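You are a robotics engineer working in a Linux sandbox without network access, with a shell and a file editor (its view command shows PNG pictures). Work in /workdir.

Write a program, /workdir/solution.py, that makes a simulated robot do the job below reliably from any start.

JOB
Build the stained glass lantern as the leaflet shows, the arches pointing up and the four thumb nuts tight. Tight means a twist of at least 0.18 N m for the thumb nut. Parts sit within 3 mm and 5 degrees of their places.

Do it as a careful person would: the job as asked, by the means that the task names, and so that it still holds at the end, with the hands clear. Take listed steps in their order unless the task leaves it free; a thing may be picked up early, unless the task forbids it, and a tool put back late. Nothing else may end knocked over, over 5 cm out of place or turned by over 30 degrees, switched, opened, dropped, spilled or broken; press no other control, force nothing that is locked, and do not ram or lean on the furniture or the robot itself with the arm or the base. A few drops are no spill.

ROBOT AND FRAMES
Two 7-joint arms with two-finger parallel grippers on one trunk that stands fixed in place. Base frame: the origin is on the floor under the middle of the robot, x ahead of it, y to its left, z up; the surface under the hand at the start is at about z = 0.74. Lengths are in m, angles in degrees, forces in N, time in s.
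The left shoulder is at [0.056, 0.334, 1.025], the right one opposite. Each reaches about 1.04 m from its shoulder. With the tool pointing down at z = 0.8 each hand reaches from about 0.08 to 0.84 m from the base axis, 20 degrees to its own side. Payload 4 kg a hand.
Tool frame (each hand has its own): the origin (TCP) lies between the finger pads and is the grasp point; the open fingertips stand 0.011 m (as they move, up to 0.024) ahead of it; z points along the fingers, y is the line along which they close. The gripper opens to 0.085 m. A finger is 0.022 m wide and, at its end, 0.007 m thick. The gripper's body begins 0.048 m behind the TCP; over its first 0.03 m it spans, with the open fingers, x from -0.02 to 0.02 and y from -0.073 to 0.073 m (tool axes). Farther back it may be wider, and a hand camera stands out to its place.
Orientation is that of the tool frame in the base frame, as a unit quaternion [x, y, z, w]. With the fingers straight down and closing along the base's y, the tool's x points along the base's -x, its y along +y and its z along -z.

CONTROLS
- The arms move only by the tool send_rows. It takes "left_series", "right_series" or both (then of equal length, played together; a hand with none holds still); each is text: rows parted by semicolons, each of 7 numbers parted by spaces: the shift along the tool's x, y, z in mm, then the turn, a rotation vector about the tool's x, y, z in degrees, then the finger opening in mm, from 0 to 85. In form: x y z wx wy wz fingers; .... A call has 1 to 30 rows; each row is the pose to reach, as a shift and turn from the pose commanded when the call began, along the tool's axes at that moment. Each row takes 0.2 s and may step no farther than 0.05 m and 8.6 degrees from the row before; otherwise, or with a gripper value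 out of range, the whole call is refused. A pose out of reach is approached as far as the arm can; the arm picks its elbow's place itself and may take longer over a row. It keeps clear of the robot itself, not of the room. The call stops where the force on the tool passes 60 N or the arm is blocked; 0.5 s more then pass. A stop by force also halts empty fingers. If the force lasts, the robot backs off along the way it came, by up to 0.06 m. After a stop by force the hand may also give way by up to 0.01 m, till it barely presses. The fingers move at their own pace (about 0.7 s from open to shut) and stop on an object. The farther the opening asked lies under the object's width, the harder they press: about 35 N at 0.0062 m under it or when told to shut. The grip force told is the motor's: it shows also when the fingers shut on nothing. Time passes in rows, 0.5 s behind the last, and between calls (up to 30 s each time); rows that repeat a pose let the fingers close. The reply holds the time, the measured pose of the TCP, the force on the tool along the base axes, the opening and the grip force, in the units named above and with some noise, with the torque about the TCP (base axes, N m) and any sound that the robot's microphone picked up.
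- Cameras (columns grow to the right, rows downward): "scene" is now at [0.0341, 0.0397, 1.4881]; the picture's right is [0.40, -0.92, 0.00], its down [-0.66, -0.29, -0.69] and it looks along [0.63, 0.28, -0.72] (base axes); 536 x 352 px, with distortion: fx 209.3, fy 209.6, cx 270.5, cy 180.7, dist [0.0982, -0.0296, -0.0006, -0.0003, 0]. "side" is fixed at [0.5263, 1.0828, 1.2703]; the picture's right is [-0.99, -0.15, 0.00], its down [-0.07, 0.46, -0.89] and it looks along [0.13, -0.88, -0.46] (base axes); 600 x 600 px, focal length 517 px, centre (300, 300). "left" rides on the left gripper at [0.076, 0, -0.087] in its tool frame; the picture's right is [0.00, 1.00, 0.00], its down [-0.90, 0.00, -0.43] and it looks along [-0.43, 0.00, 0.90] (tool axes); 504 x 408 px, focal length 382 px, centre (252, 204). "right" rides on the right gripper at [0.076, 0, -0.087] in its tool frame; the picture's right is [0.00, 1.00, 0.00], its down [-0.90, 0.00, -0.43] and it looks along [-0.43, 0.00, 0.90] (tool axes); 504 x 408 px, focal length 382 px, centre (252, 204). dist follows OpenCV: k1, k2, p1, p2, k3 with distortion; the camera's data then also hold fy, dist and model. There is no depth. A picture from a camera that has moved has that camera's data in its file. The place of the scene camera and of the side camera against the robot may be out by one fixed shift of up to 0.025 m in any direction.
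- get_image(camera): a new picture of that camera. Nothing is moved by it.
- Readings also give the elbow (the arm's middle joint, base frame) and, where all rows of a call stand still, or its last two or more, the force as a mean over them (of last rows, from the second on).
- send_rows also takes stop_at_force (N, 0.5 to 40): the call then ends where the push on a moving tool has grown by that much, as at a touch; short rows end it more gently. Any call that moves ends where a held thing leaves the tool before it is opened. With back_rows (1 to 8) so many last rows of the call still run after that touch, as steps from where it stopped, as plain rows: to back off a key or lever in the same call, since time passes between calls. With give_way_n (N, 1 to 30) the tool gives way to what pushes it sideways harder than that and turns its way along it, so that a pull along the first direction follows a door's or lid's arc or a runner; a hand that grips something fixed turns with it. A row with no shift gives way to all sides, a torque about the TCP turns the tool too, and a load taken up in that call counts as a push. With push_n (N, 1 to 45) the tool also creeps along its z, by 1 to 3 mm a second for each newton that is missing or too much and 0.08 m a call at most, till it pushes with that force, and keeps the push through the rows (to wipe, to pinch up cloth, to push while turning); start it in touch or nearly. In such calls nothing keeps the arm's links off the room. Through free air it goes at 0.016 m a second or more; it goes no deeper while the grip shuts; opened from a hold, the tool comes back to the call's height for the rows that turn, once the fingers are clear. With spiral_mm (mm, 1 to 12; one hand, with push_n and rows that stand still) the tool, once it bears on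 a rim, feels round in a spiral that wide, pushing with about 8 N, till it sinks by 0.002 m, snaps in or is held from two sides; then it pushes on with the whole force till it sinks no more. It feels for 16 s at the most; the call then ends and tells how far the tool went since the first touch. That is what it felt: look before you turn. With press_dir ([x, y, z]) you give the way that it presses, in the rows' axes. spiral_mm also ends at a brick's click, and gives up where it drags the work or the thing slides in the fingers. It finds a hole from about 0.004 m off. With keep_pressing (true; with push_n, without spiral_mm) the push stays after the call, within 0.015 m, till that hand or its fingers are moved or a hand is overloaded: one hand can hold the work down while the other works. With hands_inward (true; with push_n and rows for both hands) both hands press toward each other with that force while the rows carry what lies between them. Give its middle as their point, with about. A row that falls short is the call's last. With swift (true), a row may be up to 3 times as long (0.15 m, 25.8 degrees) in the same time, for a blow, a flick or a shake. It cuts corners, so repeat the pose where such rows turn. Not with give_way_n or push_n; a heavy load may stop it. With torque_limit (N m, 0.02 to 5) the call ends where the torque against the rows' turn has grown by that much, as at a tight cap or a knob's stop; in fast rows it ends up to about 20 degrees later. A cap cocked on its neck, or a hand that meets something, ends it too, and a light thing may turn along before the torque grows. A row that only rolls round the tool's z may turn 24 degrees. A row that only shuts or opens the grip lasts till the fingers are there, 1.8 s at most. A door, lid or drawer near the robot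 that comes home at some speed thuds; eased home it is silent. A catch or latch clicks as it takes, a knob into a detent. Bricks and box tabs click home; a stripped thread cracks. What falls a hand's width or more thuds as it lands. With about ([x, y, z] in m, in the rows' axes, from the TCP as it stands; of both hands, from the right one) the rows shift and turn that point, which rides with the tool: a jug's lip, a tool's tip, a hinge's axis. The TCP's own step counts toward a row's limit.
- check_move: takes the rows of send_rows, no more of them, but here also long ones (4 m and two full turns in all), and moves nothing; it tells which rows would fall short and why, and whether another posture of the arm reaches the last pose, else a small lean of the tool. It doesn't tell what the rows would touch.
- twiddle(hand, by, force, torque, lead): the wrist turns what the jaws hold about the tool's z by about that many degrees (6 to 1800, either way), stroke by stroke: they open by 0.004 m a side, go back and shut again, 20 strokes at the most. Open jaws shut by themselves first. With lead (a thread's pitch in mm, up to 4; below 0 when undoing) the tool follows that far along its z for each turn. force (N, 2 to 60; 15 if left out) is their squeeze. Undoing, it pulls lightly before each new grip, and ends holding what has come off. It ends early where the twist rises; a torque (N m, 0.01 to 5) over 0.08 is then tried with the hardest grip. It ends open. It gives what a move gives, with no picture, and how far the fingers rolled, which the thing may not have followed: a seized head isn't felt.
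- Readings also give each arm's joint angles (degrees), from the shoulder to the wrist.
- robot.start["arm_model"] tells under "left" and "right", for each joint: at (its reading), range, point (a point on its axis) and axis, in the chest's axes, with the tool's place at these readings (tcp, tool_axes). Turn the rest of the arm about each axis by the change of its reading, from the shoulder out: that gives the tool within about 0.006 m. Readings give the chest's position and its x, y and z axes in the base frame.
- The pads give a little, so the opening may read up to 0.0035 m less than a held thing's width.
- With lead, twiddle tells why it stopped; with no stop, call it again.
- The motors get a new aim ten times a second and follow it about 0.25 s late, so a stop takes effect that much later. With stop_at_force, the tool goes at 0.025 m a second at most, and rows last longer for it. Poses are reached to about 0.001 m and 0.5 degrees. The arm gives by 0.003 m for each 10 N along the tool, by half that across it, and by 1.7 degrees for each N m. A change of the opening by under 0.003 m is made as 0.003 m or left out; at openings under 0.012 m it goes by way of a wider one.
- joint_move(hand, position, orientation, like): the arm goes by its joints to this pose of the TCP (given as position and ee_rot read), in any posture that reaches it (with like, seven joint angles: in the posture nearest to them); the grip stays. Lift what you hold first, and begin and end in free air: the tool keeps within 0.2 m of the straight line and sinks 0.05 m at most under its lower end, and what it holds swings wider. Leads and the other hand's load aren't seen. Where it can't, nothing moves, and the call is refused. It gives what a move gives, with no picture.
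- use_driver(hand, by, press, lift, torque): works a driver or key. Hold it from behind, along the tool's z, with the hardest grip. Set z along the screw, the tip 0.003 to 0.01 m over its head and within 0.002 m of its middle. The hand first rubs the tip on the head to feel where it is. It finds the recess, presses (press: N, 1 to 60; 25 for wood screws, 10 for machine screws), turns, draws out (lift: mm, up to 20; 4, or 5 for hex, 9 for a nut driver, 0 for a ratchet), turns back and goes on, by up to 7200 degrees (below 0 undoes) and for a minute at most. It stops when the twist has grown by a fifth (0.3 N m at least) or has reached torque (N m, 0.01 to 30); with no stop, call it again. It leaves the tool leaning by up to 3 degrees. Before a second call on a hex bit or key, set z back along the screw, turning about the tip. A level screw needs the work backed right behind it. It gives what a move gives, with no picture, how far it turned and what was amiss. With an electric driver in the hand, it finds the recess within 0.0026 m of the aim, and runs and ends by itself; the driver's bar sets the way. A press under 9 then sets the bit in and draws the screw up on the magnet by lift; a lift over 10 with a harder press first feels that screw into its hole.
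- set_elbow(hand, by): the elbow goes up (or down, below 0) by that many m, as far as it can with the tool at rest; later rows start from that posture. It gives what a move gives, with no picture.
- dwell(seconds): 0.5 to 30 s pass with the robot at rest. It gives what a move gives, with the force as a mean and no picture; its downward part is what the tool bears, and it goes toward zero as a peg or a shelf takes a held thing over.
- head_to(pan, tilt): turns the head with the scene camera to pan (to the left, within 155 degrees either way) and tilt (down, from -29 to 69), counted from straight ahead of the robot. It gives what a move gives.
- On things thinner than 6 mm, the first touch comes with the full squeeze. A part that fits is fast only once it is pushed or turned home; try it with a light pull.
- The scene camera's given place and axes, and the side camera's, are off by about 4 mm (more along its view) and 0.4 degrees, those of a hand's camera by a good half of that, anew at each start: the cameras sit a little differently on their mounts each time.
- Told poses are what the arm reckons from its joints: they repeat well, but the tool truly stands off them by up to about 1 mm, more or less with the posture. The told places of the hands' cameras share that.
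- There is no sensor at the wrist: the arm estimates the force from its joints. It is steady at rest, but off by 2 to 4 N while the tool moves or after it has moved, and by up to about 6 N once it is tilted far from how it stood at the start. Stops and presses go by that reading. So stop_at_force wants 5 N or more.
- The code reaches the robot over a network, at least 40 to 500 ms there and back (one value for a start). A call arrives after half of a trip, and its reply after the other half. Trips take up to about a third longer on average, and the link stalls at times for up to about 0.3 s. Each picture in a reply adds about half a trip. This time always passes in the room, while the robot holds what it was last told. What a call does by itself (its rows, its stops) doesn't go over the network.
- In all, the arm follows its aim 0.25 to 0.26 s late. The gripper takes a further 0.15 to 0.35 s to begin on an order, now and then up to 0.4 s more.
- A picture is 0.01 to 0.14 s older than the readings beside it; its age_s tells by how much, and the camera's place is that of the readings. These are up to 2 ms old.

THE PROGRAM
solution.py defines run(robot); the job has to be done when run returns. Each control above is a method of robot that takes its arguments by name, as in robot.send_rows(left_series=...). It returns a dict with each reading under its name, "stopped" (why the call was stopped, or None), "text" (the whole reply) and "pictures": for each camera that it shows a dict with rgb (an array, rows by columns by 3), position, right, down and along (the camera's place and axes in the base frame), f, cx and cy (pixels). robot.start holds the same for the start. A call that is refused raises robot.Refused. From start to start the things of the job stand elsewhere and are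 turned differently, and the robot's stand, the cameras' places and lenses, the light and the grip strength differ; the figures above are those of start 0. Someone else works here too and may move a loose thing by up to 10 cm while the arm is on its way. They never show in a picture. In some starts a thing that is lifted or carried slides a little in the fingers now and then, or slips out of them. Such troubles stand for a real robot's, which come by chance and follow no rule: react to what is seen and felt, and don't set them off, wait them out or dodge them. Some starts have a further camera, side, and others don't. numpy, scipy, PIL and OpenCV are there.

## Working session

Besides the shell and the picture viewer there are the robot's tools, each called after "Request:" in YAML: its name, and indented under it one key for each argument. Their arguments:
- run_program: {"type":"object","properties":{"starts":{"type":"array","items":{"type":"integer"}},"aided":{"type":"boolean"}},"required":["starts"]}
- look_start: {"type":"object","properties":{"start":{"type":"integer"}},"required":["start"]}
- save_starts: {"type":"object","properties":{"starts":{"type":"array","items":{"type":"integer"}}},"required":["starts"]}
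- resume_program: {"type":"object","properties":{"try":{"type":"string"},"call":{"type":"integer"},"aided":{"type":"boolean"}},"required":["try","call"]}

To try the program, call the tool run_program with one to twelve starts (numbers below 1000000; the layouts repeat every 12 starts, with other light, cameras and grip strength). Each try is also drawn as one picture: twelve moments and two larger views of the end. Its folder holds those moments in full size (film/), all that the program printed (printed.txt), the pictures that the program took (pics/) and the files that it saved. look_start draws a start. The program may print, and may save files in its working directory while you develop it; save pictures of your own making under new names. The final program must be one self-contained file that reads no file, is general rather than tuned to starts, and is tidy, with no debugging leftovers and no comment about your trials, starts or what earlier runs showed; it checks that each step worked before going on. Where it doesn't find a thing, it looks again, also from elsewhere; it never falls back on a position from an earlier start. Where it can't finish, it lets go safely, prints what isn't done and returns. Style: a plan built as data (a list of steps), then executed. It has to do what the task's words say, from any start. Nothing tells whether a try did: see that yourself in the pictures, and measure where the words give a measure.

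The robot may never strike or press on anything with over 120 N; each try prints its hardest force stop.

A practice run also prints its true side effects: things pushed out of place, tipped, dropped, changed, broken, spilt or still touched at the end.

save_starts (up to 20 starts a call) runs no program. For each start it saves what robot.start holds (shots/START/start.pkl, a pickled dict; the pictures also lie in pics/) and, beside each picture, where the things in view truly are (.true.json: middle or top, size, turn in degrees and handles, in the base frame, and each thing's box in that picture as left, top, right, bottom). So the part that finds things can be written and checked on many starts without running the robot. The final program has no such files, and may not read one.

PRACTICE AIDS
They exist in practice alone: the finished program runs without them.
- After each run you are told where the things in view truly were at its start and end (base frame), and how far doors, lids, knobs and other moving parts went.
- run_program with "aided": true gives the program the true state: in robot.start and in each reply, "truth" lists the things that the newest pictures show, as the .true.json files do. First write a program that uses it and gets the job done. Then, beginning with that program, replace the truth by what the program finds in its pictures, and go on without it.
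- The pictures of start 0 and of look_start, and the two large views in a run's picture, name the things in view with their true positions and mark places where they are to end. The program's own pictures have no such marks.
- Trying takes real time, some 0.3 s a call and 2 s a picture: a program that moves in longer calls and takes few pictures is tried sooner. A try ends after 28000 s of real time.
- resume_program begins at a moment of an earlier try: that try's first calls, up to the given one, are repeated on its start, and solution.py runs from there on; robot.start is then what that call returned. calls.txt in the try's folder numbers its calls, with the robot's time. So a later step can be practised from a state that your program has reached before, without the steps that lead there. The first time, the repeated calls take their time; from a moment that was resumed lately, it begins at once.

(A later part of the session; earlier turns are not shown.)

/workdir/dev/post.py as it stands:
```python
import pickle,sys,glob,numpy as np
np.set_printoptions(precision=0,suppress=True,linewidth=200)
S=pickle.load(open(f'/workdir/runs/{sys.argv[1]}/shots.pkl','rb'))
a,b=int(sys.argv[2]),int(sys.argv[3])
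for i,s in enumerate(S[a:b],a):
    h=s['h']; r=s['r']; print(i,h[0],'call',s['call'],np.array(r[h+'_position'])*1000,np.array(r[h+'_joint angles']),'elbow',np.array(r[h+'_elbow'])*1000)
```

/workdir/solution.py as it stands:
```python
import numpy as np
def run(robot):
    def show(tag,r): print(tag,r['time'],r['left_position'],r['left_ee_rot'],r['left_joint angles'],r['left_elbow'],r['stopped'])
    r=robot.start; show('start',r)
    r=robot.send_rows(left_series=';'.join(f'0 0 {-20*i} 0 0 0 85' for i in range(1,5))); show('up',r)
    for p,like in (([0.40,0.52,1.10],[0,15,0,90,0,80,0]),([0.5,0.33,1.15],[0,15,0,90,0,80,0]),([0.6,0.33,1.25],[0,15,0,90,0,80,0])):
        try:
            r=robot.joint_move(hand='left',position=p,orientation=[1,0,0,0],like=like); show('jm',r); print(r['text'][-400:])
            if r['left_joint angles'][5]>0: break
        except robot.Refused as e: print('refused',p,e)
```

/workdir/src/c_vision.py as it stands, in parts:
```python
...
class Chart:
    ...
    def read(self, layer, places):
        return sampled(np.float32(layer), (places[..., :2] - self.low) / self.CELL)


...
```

```bash
cd /workdir && python3 - <<'E'
import re,glob,collections,numpy as np
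np.set_printoptions(precision=2,suppress=True,linewidth=200)
D=collections.defaultdict(list)
for f in sorted(glob.glob('runs/016*/log.txt')):
    L=open(f).read().split('\n')
    for i,l in enumerate(L[:-1]):
        m=re.match(r'   fit v(\d+) (.+?) ([\d.]+) n (\d+) d \[(.*?)\]',l); p=re.match(r'   fit v(\d+) base',L[i-1])
        if m and p and m[1]==p[1] and (L[i+1].startswith('* mount') or L[i+1].startswith('* finish') or 'not seen in its seat' in L[i+1]):
            k='pane' if 'pane' in m[2] else m[2]
            D[k].append([float(m[3]),float(m[4])]+[float(x) for x in m[5].split()])
for k,v in D.items():
    v=np.array(v); print(k,len(v)); print('  min',v.min(0)); print('  med',np.median(v,0)); print('  max',v.max(0))
E
sed -n 1,32p runs/016_start68/log.txt | cut -c1-180 | tail -12; echo; sed -n 8,30p runs/016_start65/log.txt | cut -c1-200; python3 dev/post.py 016_start68 44 75
```

```text
candle 11
  min [ 0.84 86.    0.02 -0.38 -0.29 -0.25 -0.12 -0.  ]
  med [ 0.93 86.    0.3  -0.01  0.1  -0.01  0.1   0.  ]
  max [  0.98 109.     0.56   0.43   1.06   0.18   0.23  -0.  ]
post 44
  min [  0.59 108.    -0.46  -0.56  -3.36  -0.4   -0.54  -0.71]
  med [  0.83 249.    -0.15  -0.06  -2.1   -0.03  -0.14  -0.07]
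  max [  0.97 260.     0.25   0.36  -0.38   0.4    0.16   0.96]
pane 44
  min [ 0.72 54.   -0.06 -0.13 -0.66 -0.36 -0.18 -0.37]
  med [ 0.91 54.    0.    0.   -0.54  0.    0.01  0.03]
  max [ 1.   56.    0.11  0.13 -0.05  0.36  0.3   0.58]
crown plate 11
  min [  0.77 294.    -0.35  -0.3   -0.49  -0.14  -0.04  -0.05]
  med [  0.86 385.     0.04  -0.02  -0.08   0.08   0.21   0.03]
  max [  0.95 438.     0.39   0.2    0.46   0.3    0.65   0.19]
thumb nut 39
  min [ 0.85 70.   -0.39 -0.34 -0.84 -0.12 -0.16  0.  ]
  med [ 0.92 72.   -0.02  0.02  0.19  0.02  0.02  0.  ]
  max [ 0.97 89.    0.33  0.42  1.    0.17  0.21  0.  ]
roof 7
  min [  0.85 180.    -0.68  -0.36  -0.55  -0.17  -0.02   0.  ]
  med [  0.94 184.    -0.1    0.02  -0.18   0.     0.07   0.  ]
  max [  1.   196.     0.62   0.3    0.32   0.09   0.16   0.  ]
   fit v19 base 0.92 n 932 d [ 2.31 -0.61  5.06 -0.    0.    0.03] at [590.66  -1.31 745.06  -0.     0.   -17.67]
   fit v20 base 0.93 n 936 d [-1.91  1.31  5.24 -0.    0.   -0.05] at [588.75   0.   745.24  -0.     0.   -17.72]
   fit v21 base 0.90 n 954 d [-1.78 -0.75  5.24 -0.   -0.    0.04] at [586.97  -0.75 745.24  -0.     0.   -17.68]
   fit v22 base 0.90 n 936 d [-0.28 -2.15  5.58  0.    0.    0.01] at [586.69  -2.9  745.58  -0.     0.   -17.67]
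   fit v23 base 0.92 n 923 d [ 2.1  -0.96  5.31 -0.    0.    0.02] at [588.79  -3.85 745.31  -0.     0.   -17.65]
   calib [ 1.88 -3.73  4.85 -0.15 -0.01 -0.06]
   face_front (np.True_, array([588.56,  -1.9 , 740.27,  -0.  ,   0.  , 162.37]))
* study_rack | call 51 v 24 t 102.9
   fit v24 pane rack 0.93 n 928 d [ 0.61 -0.28  0.56  0.   -0.   -0.33] at [692.14 156.14 740.56   0.    -0.   -88.04]
   fit v24 pane rack 0.45 n 931 d [-0.85  1.68 -1.44  0.    0.    0.24] at [691.29 157.81 738.56   0.     0.   -87.8 ]
!! TROUBLE in study_rack : the pane rack has moved | call 59 v 27
* free_hands | call 59 v 27 t 131.2

   seek ('thumb nut', np.True_, array([ 525.97, -143.61,  740.  ,    0.  ,    0.  ,    0.  ]))
   seek ('thumb nut', np.True_, array([377.51, -51.43, 740.  ,   0.  ,   0.  ,   0.  ]))
   seek ('thumb nut', np.True_, array([454.11,  62.79, 740.  ,  -0.  ,  -0.  ,  -0.  ]))
   seek ('thumb nut', np.True_, array([445.28, -46.94, 740.  ,   0.  ,   0.  ,   0.  ]))
* bring_base_within_reach | call 19 v 12 t 16.3
* draw base  | call 19 v 12 t 16.3
   fit v12 base 0.88 n 931 d [ 0.2  -2.41 -3.74 -0.   -0.   -0.05] at [730.19 156.74 736.26  -0.    -0.     4.63]
   fit v13 base 0.86 n 713 d [-0.23 -0.06 -3.86 -0.   -0.    0.01] at [729.96 156.68 736.14  -0.    -0.     4.63]
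   take ('left', 'tilt 0 roll -71 bend 75 spare 36 gap 47.9', array([-1.6,  0.4,  0.6]), array([  2.5,  75.4, -52.1,  37.3,  50.7,  81. ,  54. ]), 'call', 27)
   drag [(array([ 8.2, -0.6,  0.7]), 47.6), (array([ 0.1, -0.1,  1.8]), 85.1)]
* find_again base | call 31 v 14 t 62.9
   seek ('base', np.True_, array([658.26, 165.65, 740.  ,   0.  ,   0.  ,   8.98]))
!! TROUBLE in bring_base_within_reach : the base did not follow the hand | call 41 v 19
* free_hands | call 41 v 19 t 81.2
* bring_base_within_reach | call 41 v 19 t 81.2
* study_base | call 41 v 19 t 81.2
   fit v19 base 0.85 n 941 d [-0.45  0.5  -4.27 -0.    0.    0.01] at [657.82 166.15 735.73  -0.     0.     8.99]
   fit v20 base 0.85 n 923 d [ 0.92  2.15 -3.45 -0.   -0.   -0.02] at [658.74 168.3  736.55  -0.    -0.     8.97]
   fit v21 base 0.88 n 941 d [-1.81  1.73 -3.55  0.   -0.    0.06] at [656.93 170.02 736.45  -0.    -0.     9.03]
   fit v22 base 0.73 n 989 d [-2.22 -0.49 -3.78  0.    0.    0.01] at [654.71 169.53 736.22   0.    -0.     9.04]
   fit v23 base 0.86 n 936 d [-0.32 -2.62 -4.18 -0.    0.    0.03] at [654.39 166.91 735.82   0.     0.     9.07]
   calib [ 1.24  0.11 -3.52 -0.26  0.2   0.05]
   face_front (np.True_, array([656.43, 167.91, 739.9 ,   0.  ,   0.  ,   9.06]))
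44 r call 115 [640.  10. 953.] [ 16.  52. -30.  48.  18.  75.  35.] elbow [ 379. -244. 1285.]
45 r call 117 [ 612. -126.  972.] [ 14.  42. -14.  59.  10.  80. -24.] elbow [ 336. -268. 1336.]
46 r call 119 [ 612. -125.  887.] [ 14.  46. -13.  67.  10.  67. -26.] elbow [ 356. -263. 1316.]
47 r call 125 [520. 131. 993.] [ 39.  56. -26.  30.  21.  97.  20.] elbow [ 332. -118. 1265.]
48 r call 131 [ 448.  102. 1069.] [ 34.  44. -43.  44.  29.  99. 109.] elbow [ 307. -174. 1328.]
49 r call 133 [ 516.  178. 1070.] [ 42.  52. -29.  25.  24.  95.  52.] elbow [ 309. -114. 1287.]
50 r call 135 [ 614.  149. 1069.] [ 36.  52. -21.  25.  18.  85.  -4.] elbow [ 330. -139. 1285.]
51 r call 137 [ 630.   48. 1069.] [ 31.  50. -12.  26.  10.  94. -60.] elbow [ 341. -169. 1294.]
52 r call 139 [ 544.   -8. 1069.] [  32.   40.   -4.   44.    3.   96. -124.] elbow [ 292. -193. 1348.]
53 r call 141 [470.  64. 964.] [  40.   39.   -8.   65.    5.   76. -129.] elbow [ 267. -164. 1351.]
54 r call 143 [518. 106. 964.] [ 37.  51. -20.  45.  15.  86. -67.] elbow [ 323. -141. 1293.]
55 r call 145 [500. 167. 964.] [ 42.  58. -30.  30.  25.  94.  -8.] elbow [ 331.  -97. 1247.]
56 r call 147 [438. 176. 964.] [ 40.  54. -42.  45.  33.  89.  45.] elbow [ 324. -118. 1274.]
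57 r call 149 [402. 124. 964.] [ 29.  50. -57.  65.  40.  84. 100.] elbow [ 343. -185. 1301.]
58 r call 151 [335. 198. 882.] [ 71.  63. -28.  55.  61.  97.  49.] elbow [ 185.   21. 1221.]
59 r call 153 [337. 197. 881.] [ 71.  63. -28.  56.  61.  96.  48.] elbow [ 186.   20. 1221.]
60 r call 161 [ 366.  124. 1069.] [ 40.  38. -37.  55.  22.  93. 109.] elbow [ 258. -172. 1361.]
61 r call 163 [ 423.  209. 1070.] [ 51.  50. -22.  27.  17. 100.  53.] elbow [ 266.  -83. 1296.]
62 r call 165 [ 524.  194. 1069.] [ 46.  50. -13.  26.  11.  90.  -3.] elbow [ 291. -103. 1294.]
63 r call 167 [ 554.   95. 1070.] [ 40.  50.  -4.  25.   4. 100. -58.] elbow [ 311. -127. 1295.]
64 r call 169 [ 476.   28. 1070.] [  43.   34.    5.   55.   -3.   91. -120.] elbow [ 236. -174. 1374.]
65 r call 171 [470.  64. 964.] [  46.   39.    5.   66.   -3.   76. -123.] elbow [ 247. -143. 1353.]
66 r call 173 [518. 105. 964.] [ 41.  50.  -8.  45.   6.  86. -63.] elbow [ 307. -125. 1298.]
67 r call 175 [501. 166. 964.] [ 44.  57. -18.  31.  15.  93.  -4.] elbow [ 317.  -90. 1255.]
68 r call 177 [438. 176. 964.] [ 43.  52. -31.  45.  24.  87.  49.] elbow [ 307. -110. 1286.]
69 r call 179 [402. 124. 964.] [ 32.  46. -46.  65.  32.  81. 105.] elbow [ 318. -177. 1320.]
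70 r call 181 [389. 166. 857.] [ 69.  60. -19.  63.  57.  86.  49.] elbow [ 199.    7. 1235.]
71 r call 183 [441. 134. 797.] [ 64.  64. -17.  69.  61.  77.  46.] elbow [ 233.    4. 1214.]
72 r call 190 [440. -15. 814.] [   3.   51.  -45.  138.  156.   48. -133.] elbow [ 386. -318. 1291.]
73 r call 197 [451.  -4. 966.] [ 14.  39. -47.  79.  28.  75. -17.] elbow [ 314. -276. 1356.]
74 r call 199 [451.  -4. 881.] [ 15.  44. -43.  86.  32.  63. -20.] elbow [ 340. -262. 1331.]
```

```bash
cd /workdir && cat runs/019_start62/solution.py | tail -22; cut -c1-190 runs/019_start62/log.txt | grep -v "^back\|^open" | head -60
```

```text
    def yaw(r):
        m=Rotation.from_quat(r['left_ee_rot']).as_matrix(); return np.degrees(np.arctan2(m[1,0],m[0,0]))
    def home(r,y=60): return spin(-((y-yaw(r))%360),20,36)
    def screw(r):
        count=0
        for i in range(8):
            r=home(r,60+i*7); r=show('probe',spin(200,8,0,torque_limit=0.2))
            if r['stopped']:
                r=home(r,61+i*7); r=show('firm',spin(56,2,0,torque_limit=0.35)); count+=1
            else: count=0
            if count==2: break
        return r
    r=screw(R)
    for rep in range(3):
        r=spin(0,20,36); r=home(r,-100); r=show('undo',spin(-150+rep*23,10,0)); r=spin(40,20,36); r=screw(r)
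    r=home(r,30); r=show('undo',spin(-40,5,0))
    for rep in range(8):
        line=[]
        for i in range(17):
            r=rows([2],0); line.append('%.1f %.2f'%(yaw(r),r['left_wrist_torque'][2]))
        out.append('curve '+' '.join(line)+' | '+str(nut(r))); r=show('undo',spin(-34,5,0))
    open('log.txt','w').write('\n'.join(out)+'\n')
probe t 770 yaw -140.2 j7 137.0 Tz 0.27 F [-2.3, -1.7, 0.4] gap 25.1 grip 20.2 z 895.2 (115.0, 0.882) 
probe t 781 yaw -132.8 j7 132.2 Tz 0.28 F [-1.9, 0.2, 0.4] gap 25.8 grip 19.5 z 895.5 (-10.0, 0.881) 
probe t 788 yaw 62.1 j7 -38.9 Tz 0.29 F [2.1, 0.9, 0.1] gap 25.1 grip 20.0 z 895.6 (-10.0, 0.881) stopped in row 4 (left hand): the torque grew by the amount asked; the commanded pose is now
firm t 793 yaw 62.3 j7 -38.8 Tz 0.25 F [-0.4, -0.5, -0.1] gap 25.1 grip 19.5 z 895.2 (-10.0, 0.881) stopped in row 9 (left hand): the torque grew by the amount asked; the commanded pose is n
probe t 797 yaw 64.3 j7 -39.9 Tz -0.05 F [0.2, -1.7, -0.9] gap 25.1 grip 19.5 z 895.4 (-10.0, 0.881) stopped in row 4 (left hand): the torque grew by the amount asked; the commanded pose is 
firm t 804 yaw 61.3 j7 -36.5 Tz 0.11 F [0.8, -1.1, -1.0] gap 25.1 grip 19.7 z 895.1 (-10.0, 0.881) stopped in row 14 (left hand): the torque grew by the amount asked; the commanded pose is n
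undo t 811 yaw -151.8 j7 -175.4 Tz 0.07 F [5.3, -5.6, -1.1] gap 25.5 grip 19.5 z 895.3 (-10.0, 0.881) 
probe t 824 yaw 8.0 j7 15.1 Tz 0.22 F [1.8, -6.0, -0.7] gap 25.5 grip 20.1 z 894.9 (-11.0, 0.881) 
probe t 829 yaw 59.7 j7 -32.9 Tz 0.09 F [0.5, -2.3, 0.2] gap 25.5 grip 20.3 z 895.2 (-11.0, 0.881) stopped in row 4 (left hand): the torque grew by the amount asked; the commanded pose is no
firm t 834 yaw 58.0 j7 -31.2 Tz 0.30 F [1.0, -0.4, -1.0] gap 25.5 grip 20.0 z 895.5 (-11.0, 0.881) stopped in row 7 (left hand): the torque grew by the amount asked; the commanded pose is no
probe t 837 yaw 57.4 j7 -30.1 Tz 0.17 F [-0.3, -0.8, -0.2] gap 25.5 grip 19.6 z 895.4 (-11.0, 0.881) stopped in row 5 (left hand): the torque grew by the amount asked; the commanded pose is 
firm t 847 yaw 19.3 j7 6.3 Tz 0.25 F [2.9, -3.8, -0.1] gap 25.8 grip 20.0 z 895.8 (-11.0, 0.881) 
undo t 855 yaw -151.1 j7 -175.7 Tz 0.24 F [7.6, -5.7, -0.7] gap 25.5 grip 20.1 z 896.3 (-11.0, 0.881) 
probe t 862 yaw -153.9 j7 -172.8 Tz 0.13 F [-1.4, -0.9, -0.1] gap 25.5 grip 19.9 z 895.8 (-11.0, 0.881) stopped in row 3 (left hand): the torque grew by the amount asked; the commanded pose 
firm t 873 yaw 153.2 j7 -122.6 Tz 0.39 F [-0.5, -5.6, 1.1] gap 25.1 grip 19.7 z 895.9 (-11.0, 0.881) 
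probe t 878 yaw -151.1 j7 -175.2 Tz 0.30 F [-1.0, -2.7, -0.3] gap 25.5 grip 19.9 z 896.2 (-11.0, 0.881) stopped in row 3 (left hand): the torque grew by the amount asked; the commanded pose 
firm t 888 yaw 153.4 j7 -122.6 Tz 0.40 F [-1.4, -7.5, 0.7] gap 25.1 grip 19.2 z 895.6 (-12.0, 0.881) 
undo t 894 yaw -150.1 j7 -175.7 Tz 0.21 F [5.9, -3.5, 0.7] gap 25.5 grip 19.8 z 896.6 (-12.0, 0.881) 
probe t 908 yaw 9.9 j7 16.3 Tz 0.26 F [3.3, -4.7, -0.6] gap 25.5 grip 19.7 z 896.4 (-12.0, 0.881) 
probe t 913 yaw 63.2 j7 -33.9 Tz 0.23 F [0.6, -2.1, -0.8] gap 25.1 grip 19.8 z 896.3 (-12.0, 0.881) stopped in row 3 (left hand): the torque grew by the amount asked; the commanded pose is n
firm t 917 yaw 59.1 j7 -30.0 Tz 0.29 F [-0.2, -1.2, -0.2] gap 25.5 grip 20.0 z 896.5 (-12.0, 0.881) stopped in row 7 (left hand): the torque grew by the amount asked; the commanded pose is n
probe t 922 yaw 63.3 j7 -33.9 Tz 0.20 F [0.9, -0.8, -0.3] gap 25.1 grip 20.0 z 896.5 (-12.0, 0.881) stopped in row 3 (left hand): the torque grew by the amount asked; the commanded pose is n
firm t 933 yaw 26.7 j7 0.6 Tz 0.17 F [-0.8, -2.0, -0.6] gap 25.5 grip 19.7 z 897.0 (-12.0, 0.881) stopped in row 27 (left hand): the torque grew by the amount asked; the commanded pose is no
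undo t 938 yaw 69.9 j7 -40.5 Tz 0.11 F [-4.7, 2.2, 1.3] gap 25.5 grip 19.7 z 897.1 (-12.0, 0.881) 
curve 68.1 0.17 66.2 0.10 64.3 0.30 62.4 0.28 60.5 0.31 58.6 0.56 56.5 0.37 54.5 0.34 52.6 0.33 50.5 0.28 48.2 0.19 46.3 0.20 44.4 0.24 42.0 0.32 40.2 0.28 38.2 0.16 35.9 0.15 | (-12.0, 0.88
undo t 954 yaw 69.7 j7 -40.1 Tz 0.02 F [-3.8, 2.3, -0.9] gap 25.5 grip 19.3 z 897.2 (-12.0, 0.881) 
curve 68.3 0.21 65.9 0.06 64.2 0.04 62.6 0.39 60.5 0.35 58.6 0.35 56.9 0.32 54.5 0.32 52.2 0.37 50.7 0.26 48.3 0.26 46.3 0.25 44.7 0.23 42.1 0.34 40.2 0.13 37.8 0.35 36.2 0.20 | (-12.0, 0.88
undo t 970 yaw 69.6 j7 -40.2 Tz 0.01 F [-5.2, 2.1, -0.6] gap 25.5 grip 19.8 z 896.9 (-12.0, 0.881) 
curve 68.4 0.14 66.3 0.17 64.3 0.12 62.4 0.33 60.4 0.31 58.4 0.36 56.5 0.44 54.7 0.32 52.7 0.40 50.3 0.34 48.2 0.38 46.4 0.38 44.1 0.25 42.3 0.25 40.1 0.17 37.7 0.29 35.8 0.26 | (-12.0, 0.88
undo t 987 yaw 69.6 j7 -40.3 Tz -0.07 F [-4.6, 1.6, 0.6] gap 25.5 grip 19.4 z 896.9 (-12.0, 0.881) 
curve 68.1 0.15 66.3 0.17 64.2 0.11 62.3 0.38 60.5 0.28 58.6 0.25 56.5 0.46 54.7 0.33 52.7 0.30 50.4 0.33 48.2 0.25 46.4 0.29 44.1 0.34 42.1 0.23 40.1 0.33 38.0 0.40 36.1 0.10 | (-12.0, 0.88
undo t 1003 yaw 70.0 j7 -40.5 Tz -0.01 F [-5.2, 1.4, 1.0] gap 25.5 grip 19.9 z 896.8 (-12.0, 0.881) 
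curve 68.2 0.12 66.2 0.20 64.2 0.27 62.5 0.42 60.6 0.26 58.6 0.30 56.4 0.50 54.7 0.43 52.4 0.27 50.4 0.32 48.4 0.30 46.2 0.40 44.3 0.35 42.0 0.16 39.9 0.34 37.9 0.14 36.0 0.09 | (-12.0, 0.88
undo t 1019 yaw 69.8 j7 -40.2 Tz -0.08 F [-4.5, 0.9, 0.0] gap 25.5 grip 19.7 z 896.9 (-12.0, 0.881) 
curve 68.1 0.23 66.2 0.15 64.3 0.12 62.4 0.28 60.6 0.32 58.6 0.25 56.4 0.34 54.7 0.39 52.4 0.34 50.4 0.48 48.1 0.43 45.9 0.20 44.0 0.21 42.3 0.28 40.2 0.19 37.7 0.15 35.9 0.19 | (-12.0, 0.88
undo t 1035 yaw 69.8 j7 -40.2 Tz -0.06 F [-4.8, 0.6, 0.2] gap 25.5 grip 19.4 z 896.6 (-12.0, 0.881) 
curve 68.1 0.08 66.1 0.20 64.2 0.18 62.4 0.31 60.6 0.38 58.4 0.34 56.4 0.45 54.7 0.41 52.4 0.35 50.4 0.43 48.5 0.18 46.5 0.35 44.3 0.17 42.2 0.33 39.9 0.18 38.0 0.14 35.9 0.10 | (-12.0, 0.88
undo t 1052 yaw 69.9 j7 -40.4 Tz 0.01 F [-4.1, 1.4, 0.0] gap 25.5 grip 20.3 z 896.9 (-12.0, 0.881) 
curve 68.2 0.24 66.2 0.17 64.4 0.31 62.4 0.42 60.7 0.38 58.7 0.39 56.6 0.35 54.7 0.34 52.5 0.48 50.3 0.28 48.7 0.31 46.2 0.24 44.2 0.37 42.1 0.22 39.8 0.22 38.1 0.24 35.9 0.07 | (-12.0, 0.88
undo t 1068 yaw 69.6 j7 -40.2 Tz 0.18 F [-3.8, 1.3, 0.1] gap 25.5 grip 19.9 z 896.6 (-12.0, 0.881) 
```

```bash
cd /workdir && for s in 60 64 66 69; do grep -B7 -A4 -m1 ">> twiddle" runs/016_start$s/log.txt | cut -c1-190; done; grep -h "twiddle" runs/016*/log.txt | awk '{print $3,$4,$5}' | sort | uniq -c | sort -rn | head
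```

```text
   see_load ('slide', array([ 0.22, -0.25,  0.  , -0.07, -0.08, -0.  ]))
   fit v102 base 0.82 n 217 d [-0.31  0.22 -0.18 -0.   -0.    0.13] at [648.78 197.56 739.58   0.    -0.    -1.37]
   fit v103 base 0.82 n 171 d [ 0.11 -0.08 -0.28 -0.   -0.    0.1 ] at [648.89 197.48 739.72  -0.    -0.    -1.27]
   fit v104 base 0.80 n 156 d [ 0.04  0.15 -0.33 -0.   -0.    0.02] at [648.93 197.63 739.67  -0.    -0.    -1.25]
   fit v105 base 0.79 n 154 d [-0.01  0.01 -0.35 -0.   -0.    0.02] at [648.92 197.64 739.65  -0.    -0.    -1.24]
   align (array([-0.25,  0.07,  0.11, -0.34, -0.2 , -0.32]), 'spare 136', array([ 0.3, -1.4, -1.6]), 'call', 318)
   lower ('11.0 went 5.00', 'F', array([ 0.2, -1.3,  0.5]), 'stopped in row 9 (left hand): the force on the tool changed by as much as was asked; the c')
   >> twiddle None 920.0 [0.5999, 0.152, 0.8976] t 647.8
   >> twiddle None 720.0 [0.5997, 0.1525, 0.8969] t 707.3
   >> twiddle the twist at the wrist rose to the torque asked for 513.0 [0.5997, 0.1523, 0.8962] t 762.1
   fit v106 base 0.81 n 1053 d [ 0.01 -0.41  0.28  0.   -0.   -0.21] at [648.93 197.23 740.28   0.    -0.    -1.45]
   fit v106 thumb nut 0.90 n 72 d [-0.12  0.02 -0.47  0.01 -0.14 -0.  ] at [601.66 152.43 866.82   0.01  -0.14  -1.45]
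   fit v97 thumb nut 0.89 n 98 d [ 0.25 -0.18  0.27 -0.02  0.29 -0.  ] at [456.5   94.37 896.27  -0.12  -0.28 -47.09]
   see_load ('slide', array([ 0.76,  0.39, -0.44,  0.06, -0.29,  0.  ]))
   fit v97 base 0.88 n 216 d [ 0.35  0.11 -0.41 -0.    0.    0.01] at [511.74  59.87 739.6   -0.     0.   -77.04]
   fit v98 base 0.88 n 180 d [ 0.11 -0.08 -0.15 -0.    0.   -0.03] at [511.85  59.79 739.85  -0.     0.   -77.07]
   fit v99 base 0.88 n 170 d [-0.19 -0.02 -0.17  0.    0.   -0.02] at [511.66  59.77 739.83   0.     0.   -77.09]
   align (array([-0.29, -0.06,  0.6 , -0.24,  0.06, -0.02]), 'spare 232', array([0.7, 0.3, 0.8]), 'call', 294)
   lower ('11.0 went 5.20', 'F', array([0. , 0.1, 1.8]), 'stopped in row 9 (left hand): the force on the tool changed by as much as was asked; the c')
   >> twiddle None 930.0 [0.4564, 0.0942, 0.8966] t 721.5
   >> twiddle None 900.0 [0.4567, 0.0938, 0.895] t 794.6
   >> twiddle the twist at the wrist rose to the torque asked for 322.0 [0.4556, 0.0937, 0.8945] t 834.6
   fit v100 base 0.86 n 936 d [-0.49  0.22 -0.27  0.    0.    0.17] at [511.17  59.99 739.73   0.     0.   -76.92]
   fit v100 thumb nut 0.90 n 72 d [ 0.01  0.17 -0.14 -0.03 -0.06  0.  ] at [455.96  94.55 866.59  -0.03  -0.06 -76.92]
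   fit v130 base 0.74 n 778 d [-0.19 -0.49 -0.03  0.    0.    0.11] at [621.48  68.93 739.74   0.     0.   176.42]
   fit v131 base 0.71 n 696 d [-0.19  0.07 -0.04  0.    0.    0.  ] at [621.29  69.   739.96   0.     0.   176.42]
   fit v132 base 0.73 n 659 d [-0.01  0.15 -0.13  0.    0.   -0.01] at [621.28  69.15 739.87   0.     0.   176.41]
   fit v133 base 0.77 n 653 d [ 0.13 -0.2  -0.26  0.    0.    0.01] at [621.42  68.95 739.74   0.     0.   176.42]
   fit v134 base 0.72 n 660 d [-0.17  0.05 -0.12  0.    0.    0.02] at [621.25  69.   739.88   0.     0.   176.43]
   align (array([-0.31, -0.29,  0.41, -0.08,  0.25,  0.22]), 'spare 58', array([0.8, 1. , 0.8]), 'call', 383)
   lower ('11.0 went 4.90', 'F', array([0.7, 1. , 1.6]), 'stopped in row 10 (left hand): the force on the tool changed by as much as was asked; the ')
   >> twiddle None 910.0 [0.6699, 0.1131, 0.897] t 872.9
   >> twiddle None 720.0 [0.6708, 0.1131, 0.8949] t 932.5
   >> twiddle the twist at the wrist rose to the torque asked for 502.0 [0.6703, 0.1128, 0.8937] t 986.9
   fit v135 base 0.76 n 280 d [-0.14  0.06 -0.06  0.   -0.   -0.1 ] at [621.11  69.06 739.94   0.    -0.   176.34]
   fit v135 thumb nut 0.90 n 72 d [-0.17  0.    0.19  0.1  -0.1  -0.  ] at [669.79 112.03 867.13   0.1   -0.1  176.34]
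   fit v103 thumb nut 0.89 n 97 d [0.21 0.04 0.67 0.02 0.33 0.  ] at [548.36 103.08 896.52   0.06  -0.43  15.56]
   see_load ('slide', array([ 0.63, -0.68, -0.69, -0.22, -0.25, -0.  ]))
   fit v103 base 0.91 n 201 d [ 1.25  0.38 -0.68  0.    0.    0.01] at [596.99  58.26 739.55  -0.    -0.   -89.11]
   fit v104 base 0.88 n 157 d [ 0.03  0.17 -0.23  0.    0.   -0.06] at [597.02  58.43 739.77   0.     0.   -89.17]
   fit v105 base 0.94 n 137 d [ 0.13 -0.14 -0.25  0.   -0.   -0.11] at [597.16  58.29 739.75   0.    -0.   -89.27]
   align (array([ 0.31, -0.1 , -0.43,  0.01,  0.05,  0.31]), 'spare 156', array([-0.1, -1. , -0.9]), 'call', 313)
   lower ('11.0 went 4.50', 'F', array([-0.7, -1.1, -0.3]), 'stopped in row 10 (left hand): the force on the tool changed by as much as was asked; the ')
   >> twiddle None 920.0 [0.5501, 0.1026, 0.8981] t 674.2
   >> twiddle None 890.0 [0.5504, 0.1037, 0.8973] t 745.9
   >> twiddle the twist at the wrist rose to the torque asked for 322.0 [0.5496, 0.103, 0.8971] t 785.8
   fit v106 base 0.70 n 959 d [ 0.41  0.13 -0.67 -0.   -0.    0.43] at [597.56  58.43 739.33  -0.    -0.   -88.84]
   fit v106 thumb nut 0.90 n 88 d [ 0.33 -0.16  0.63  0.06  0.05  0.  ] at [550.97 103.33 866.96   0.06   0.05 -88.84]
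     39 the twist at
      2 the grip shut
      1 None 950.0 [0.5641,
      1 None 950.0 [0.564,
      1 None 940.0 [0.6197,
      1 None 930.0 [0.5484,
      1 None 930.0 [0.4564,
      1 None 920.0 [0.6848,
      1 None 920.0 [0.642,
      1 None 920.0 [0.6405,
```

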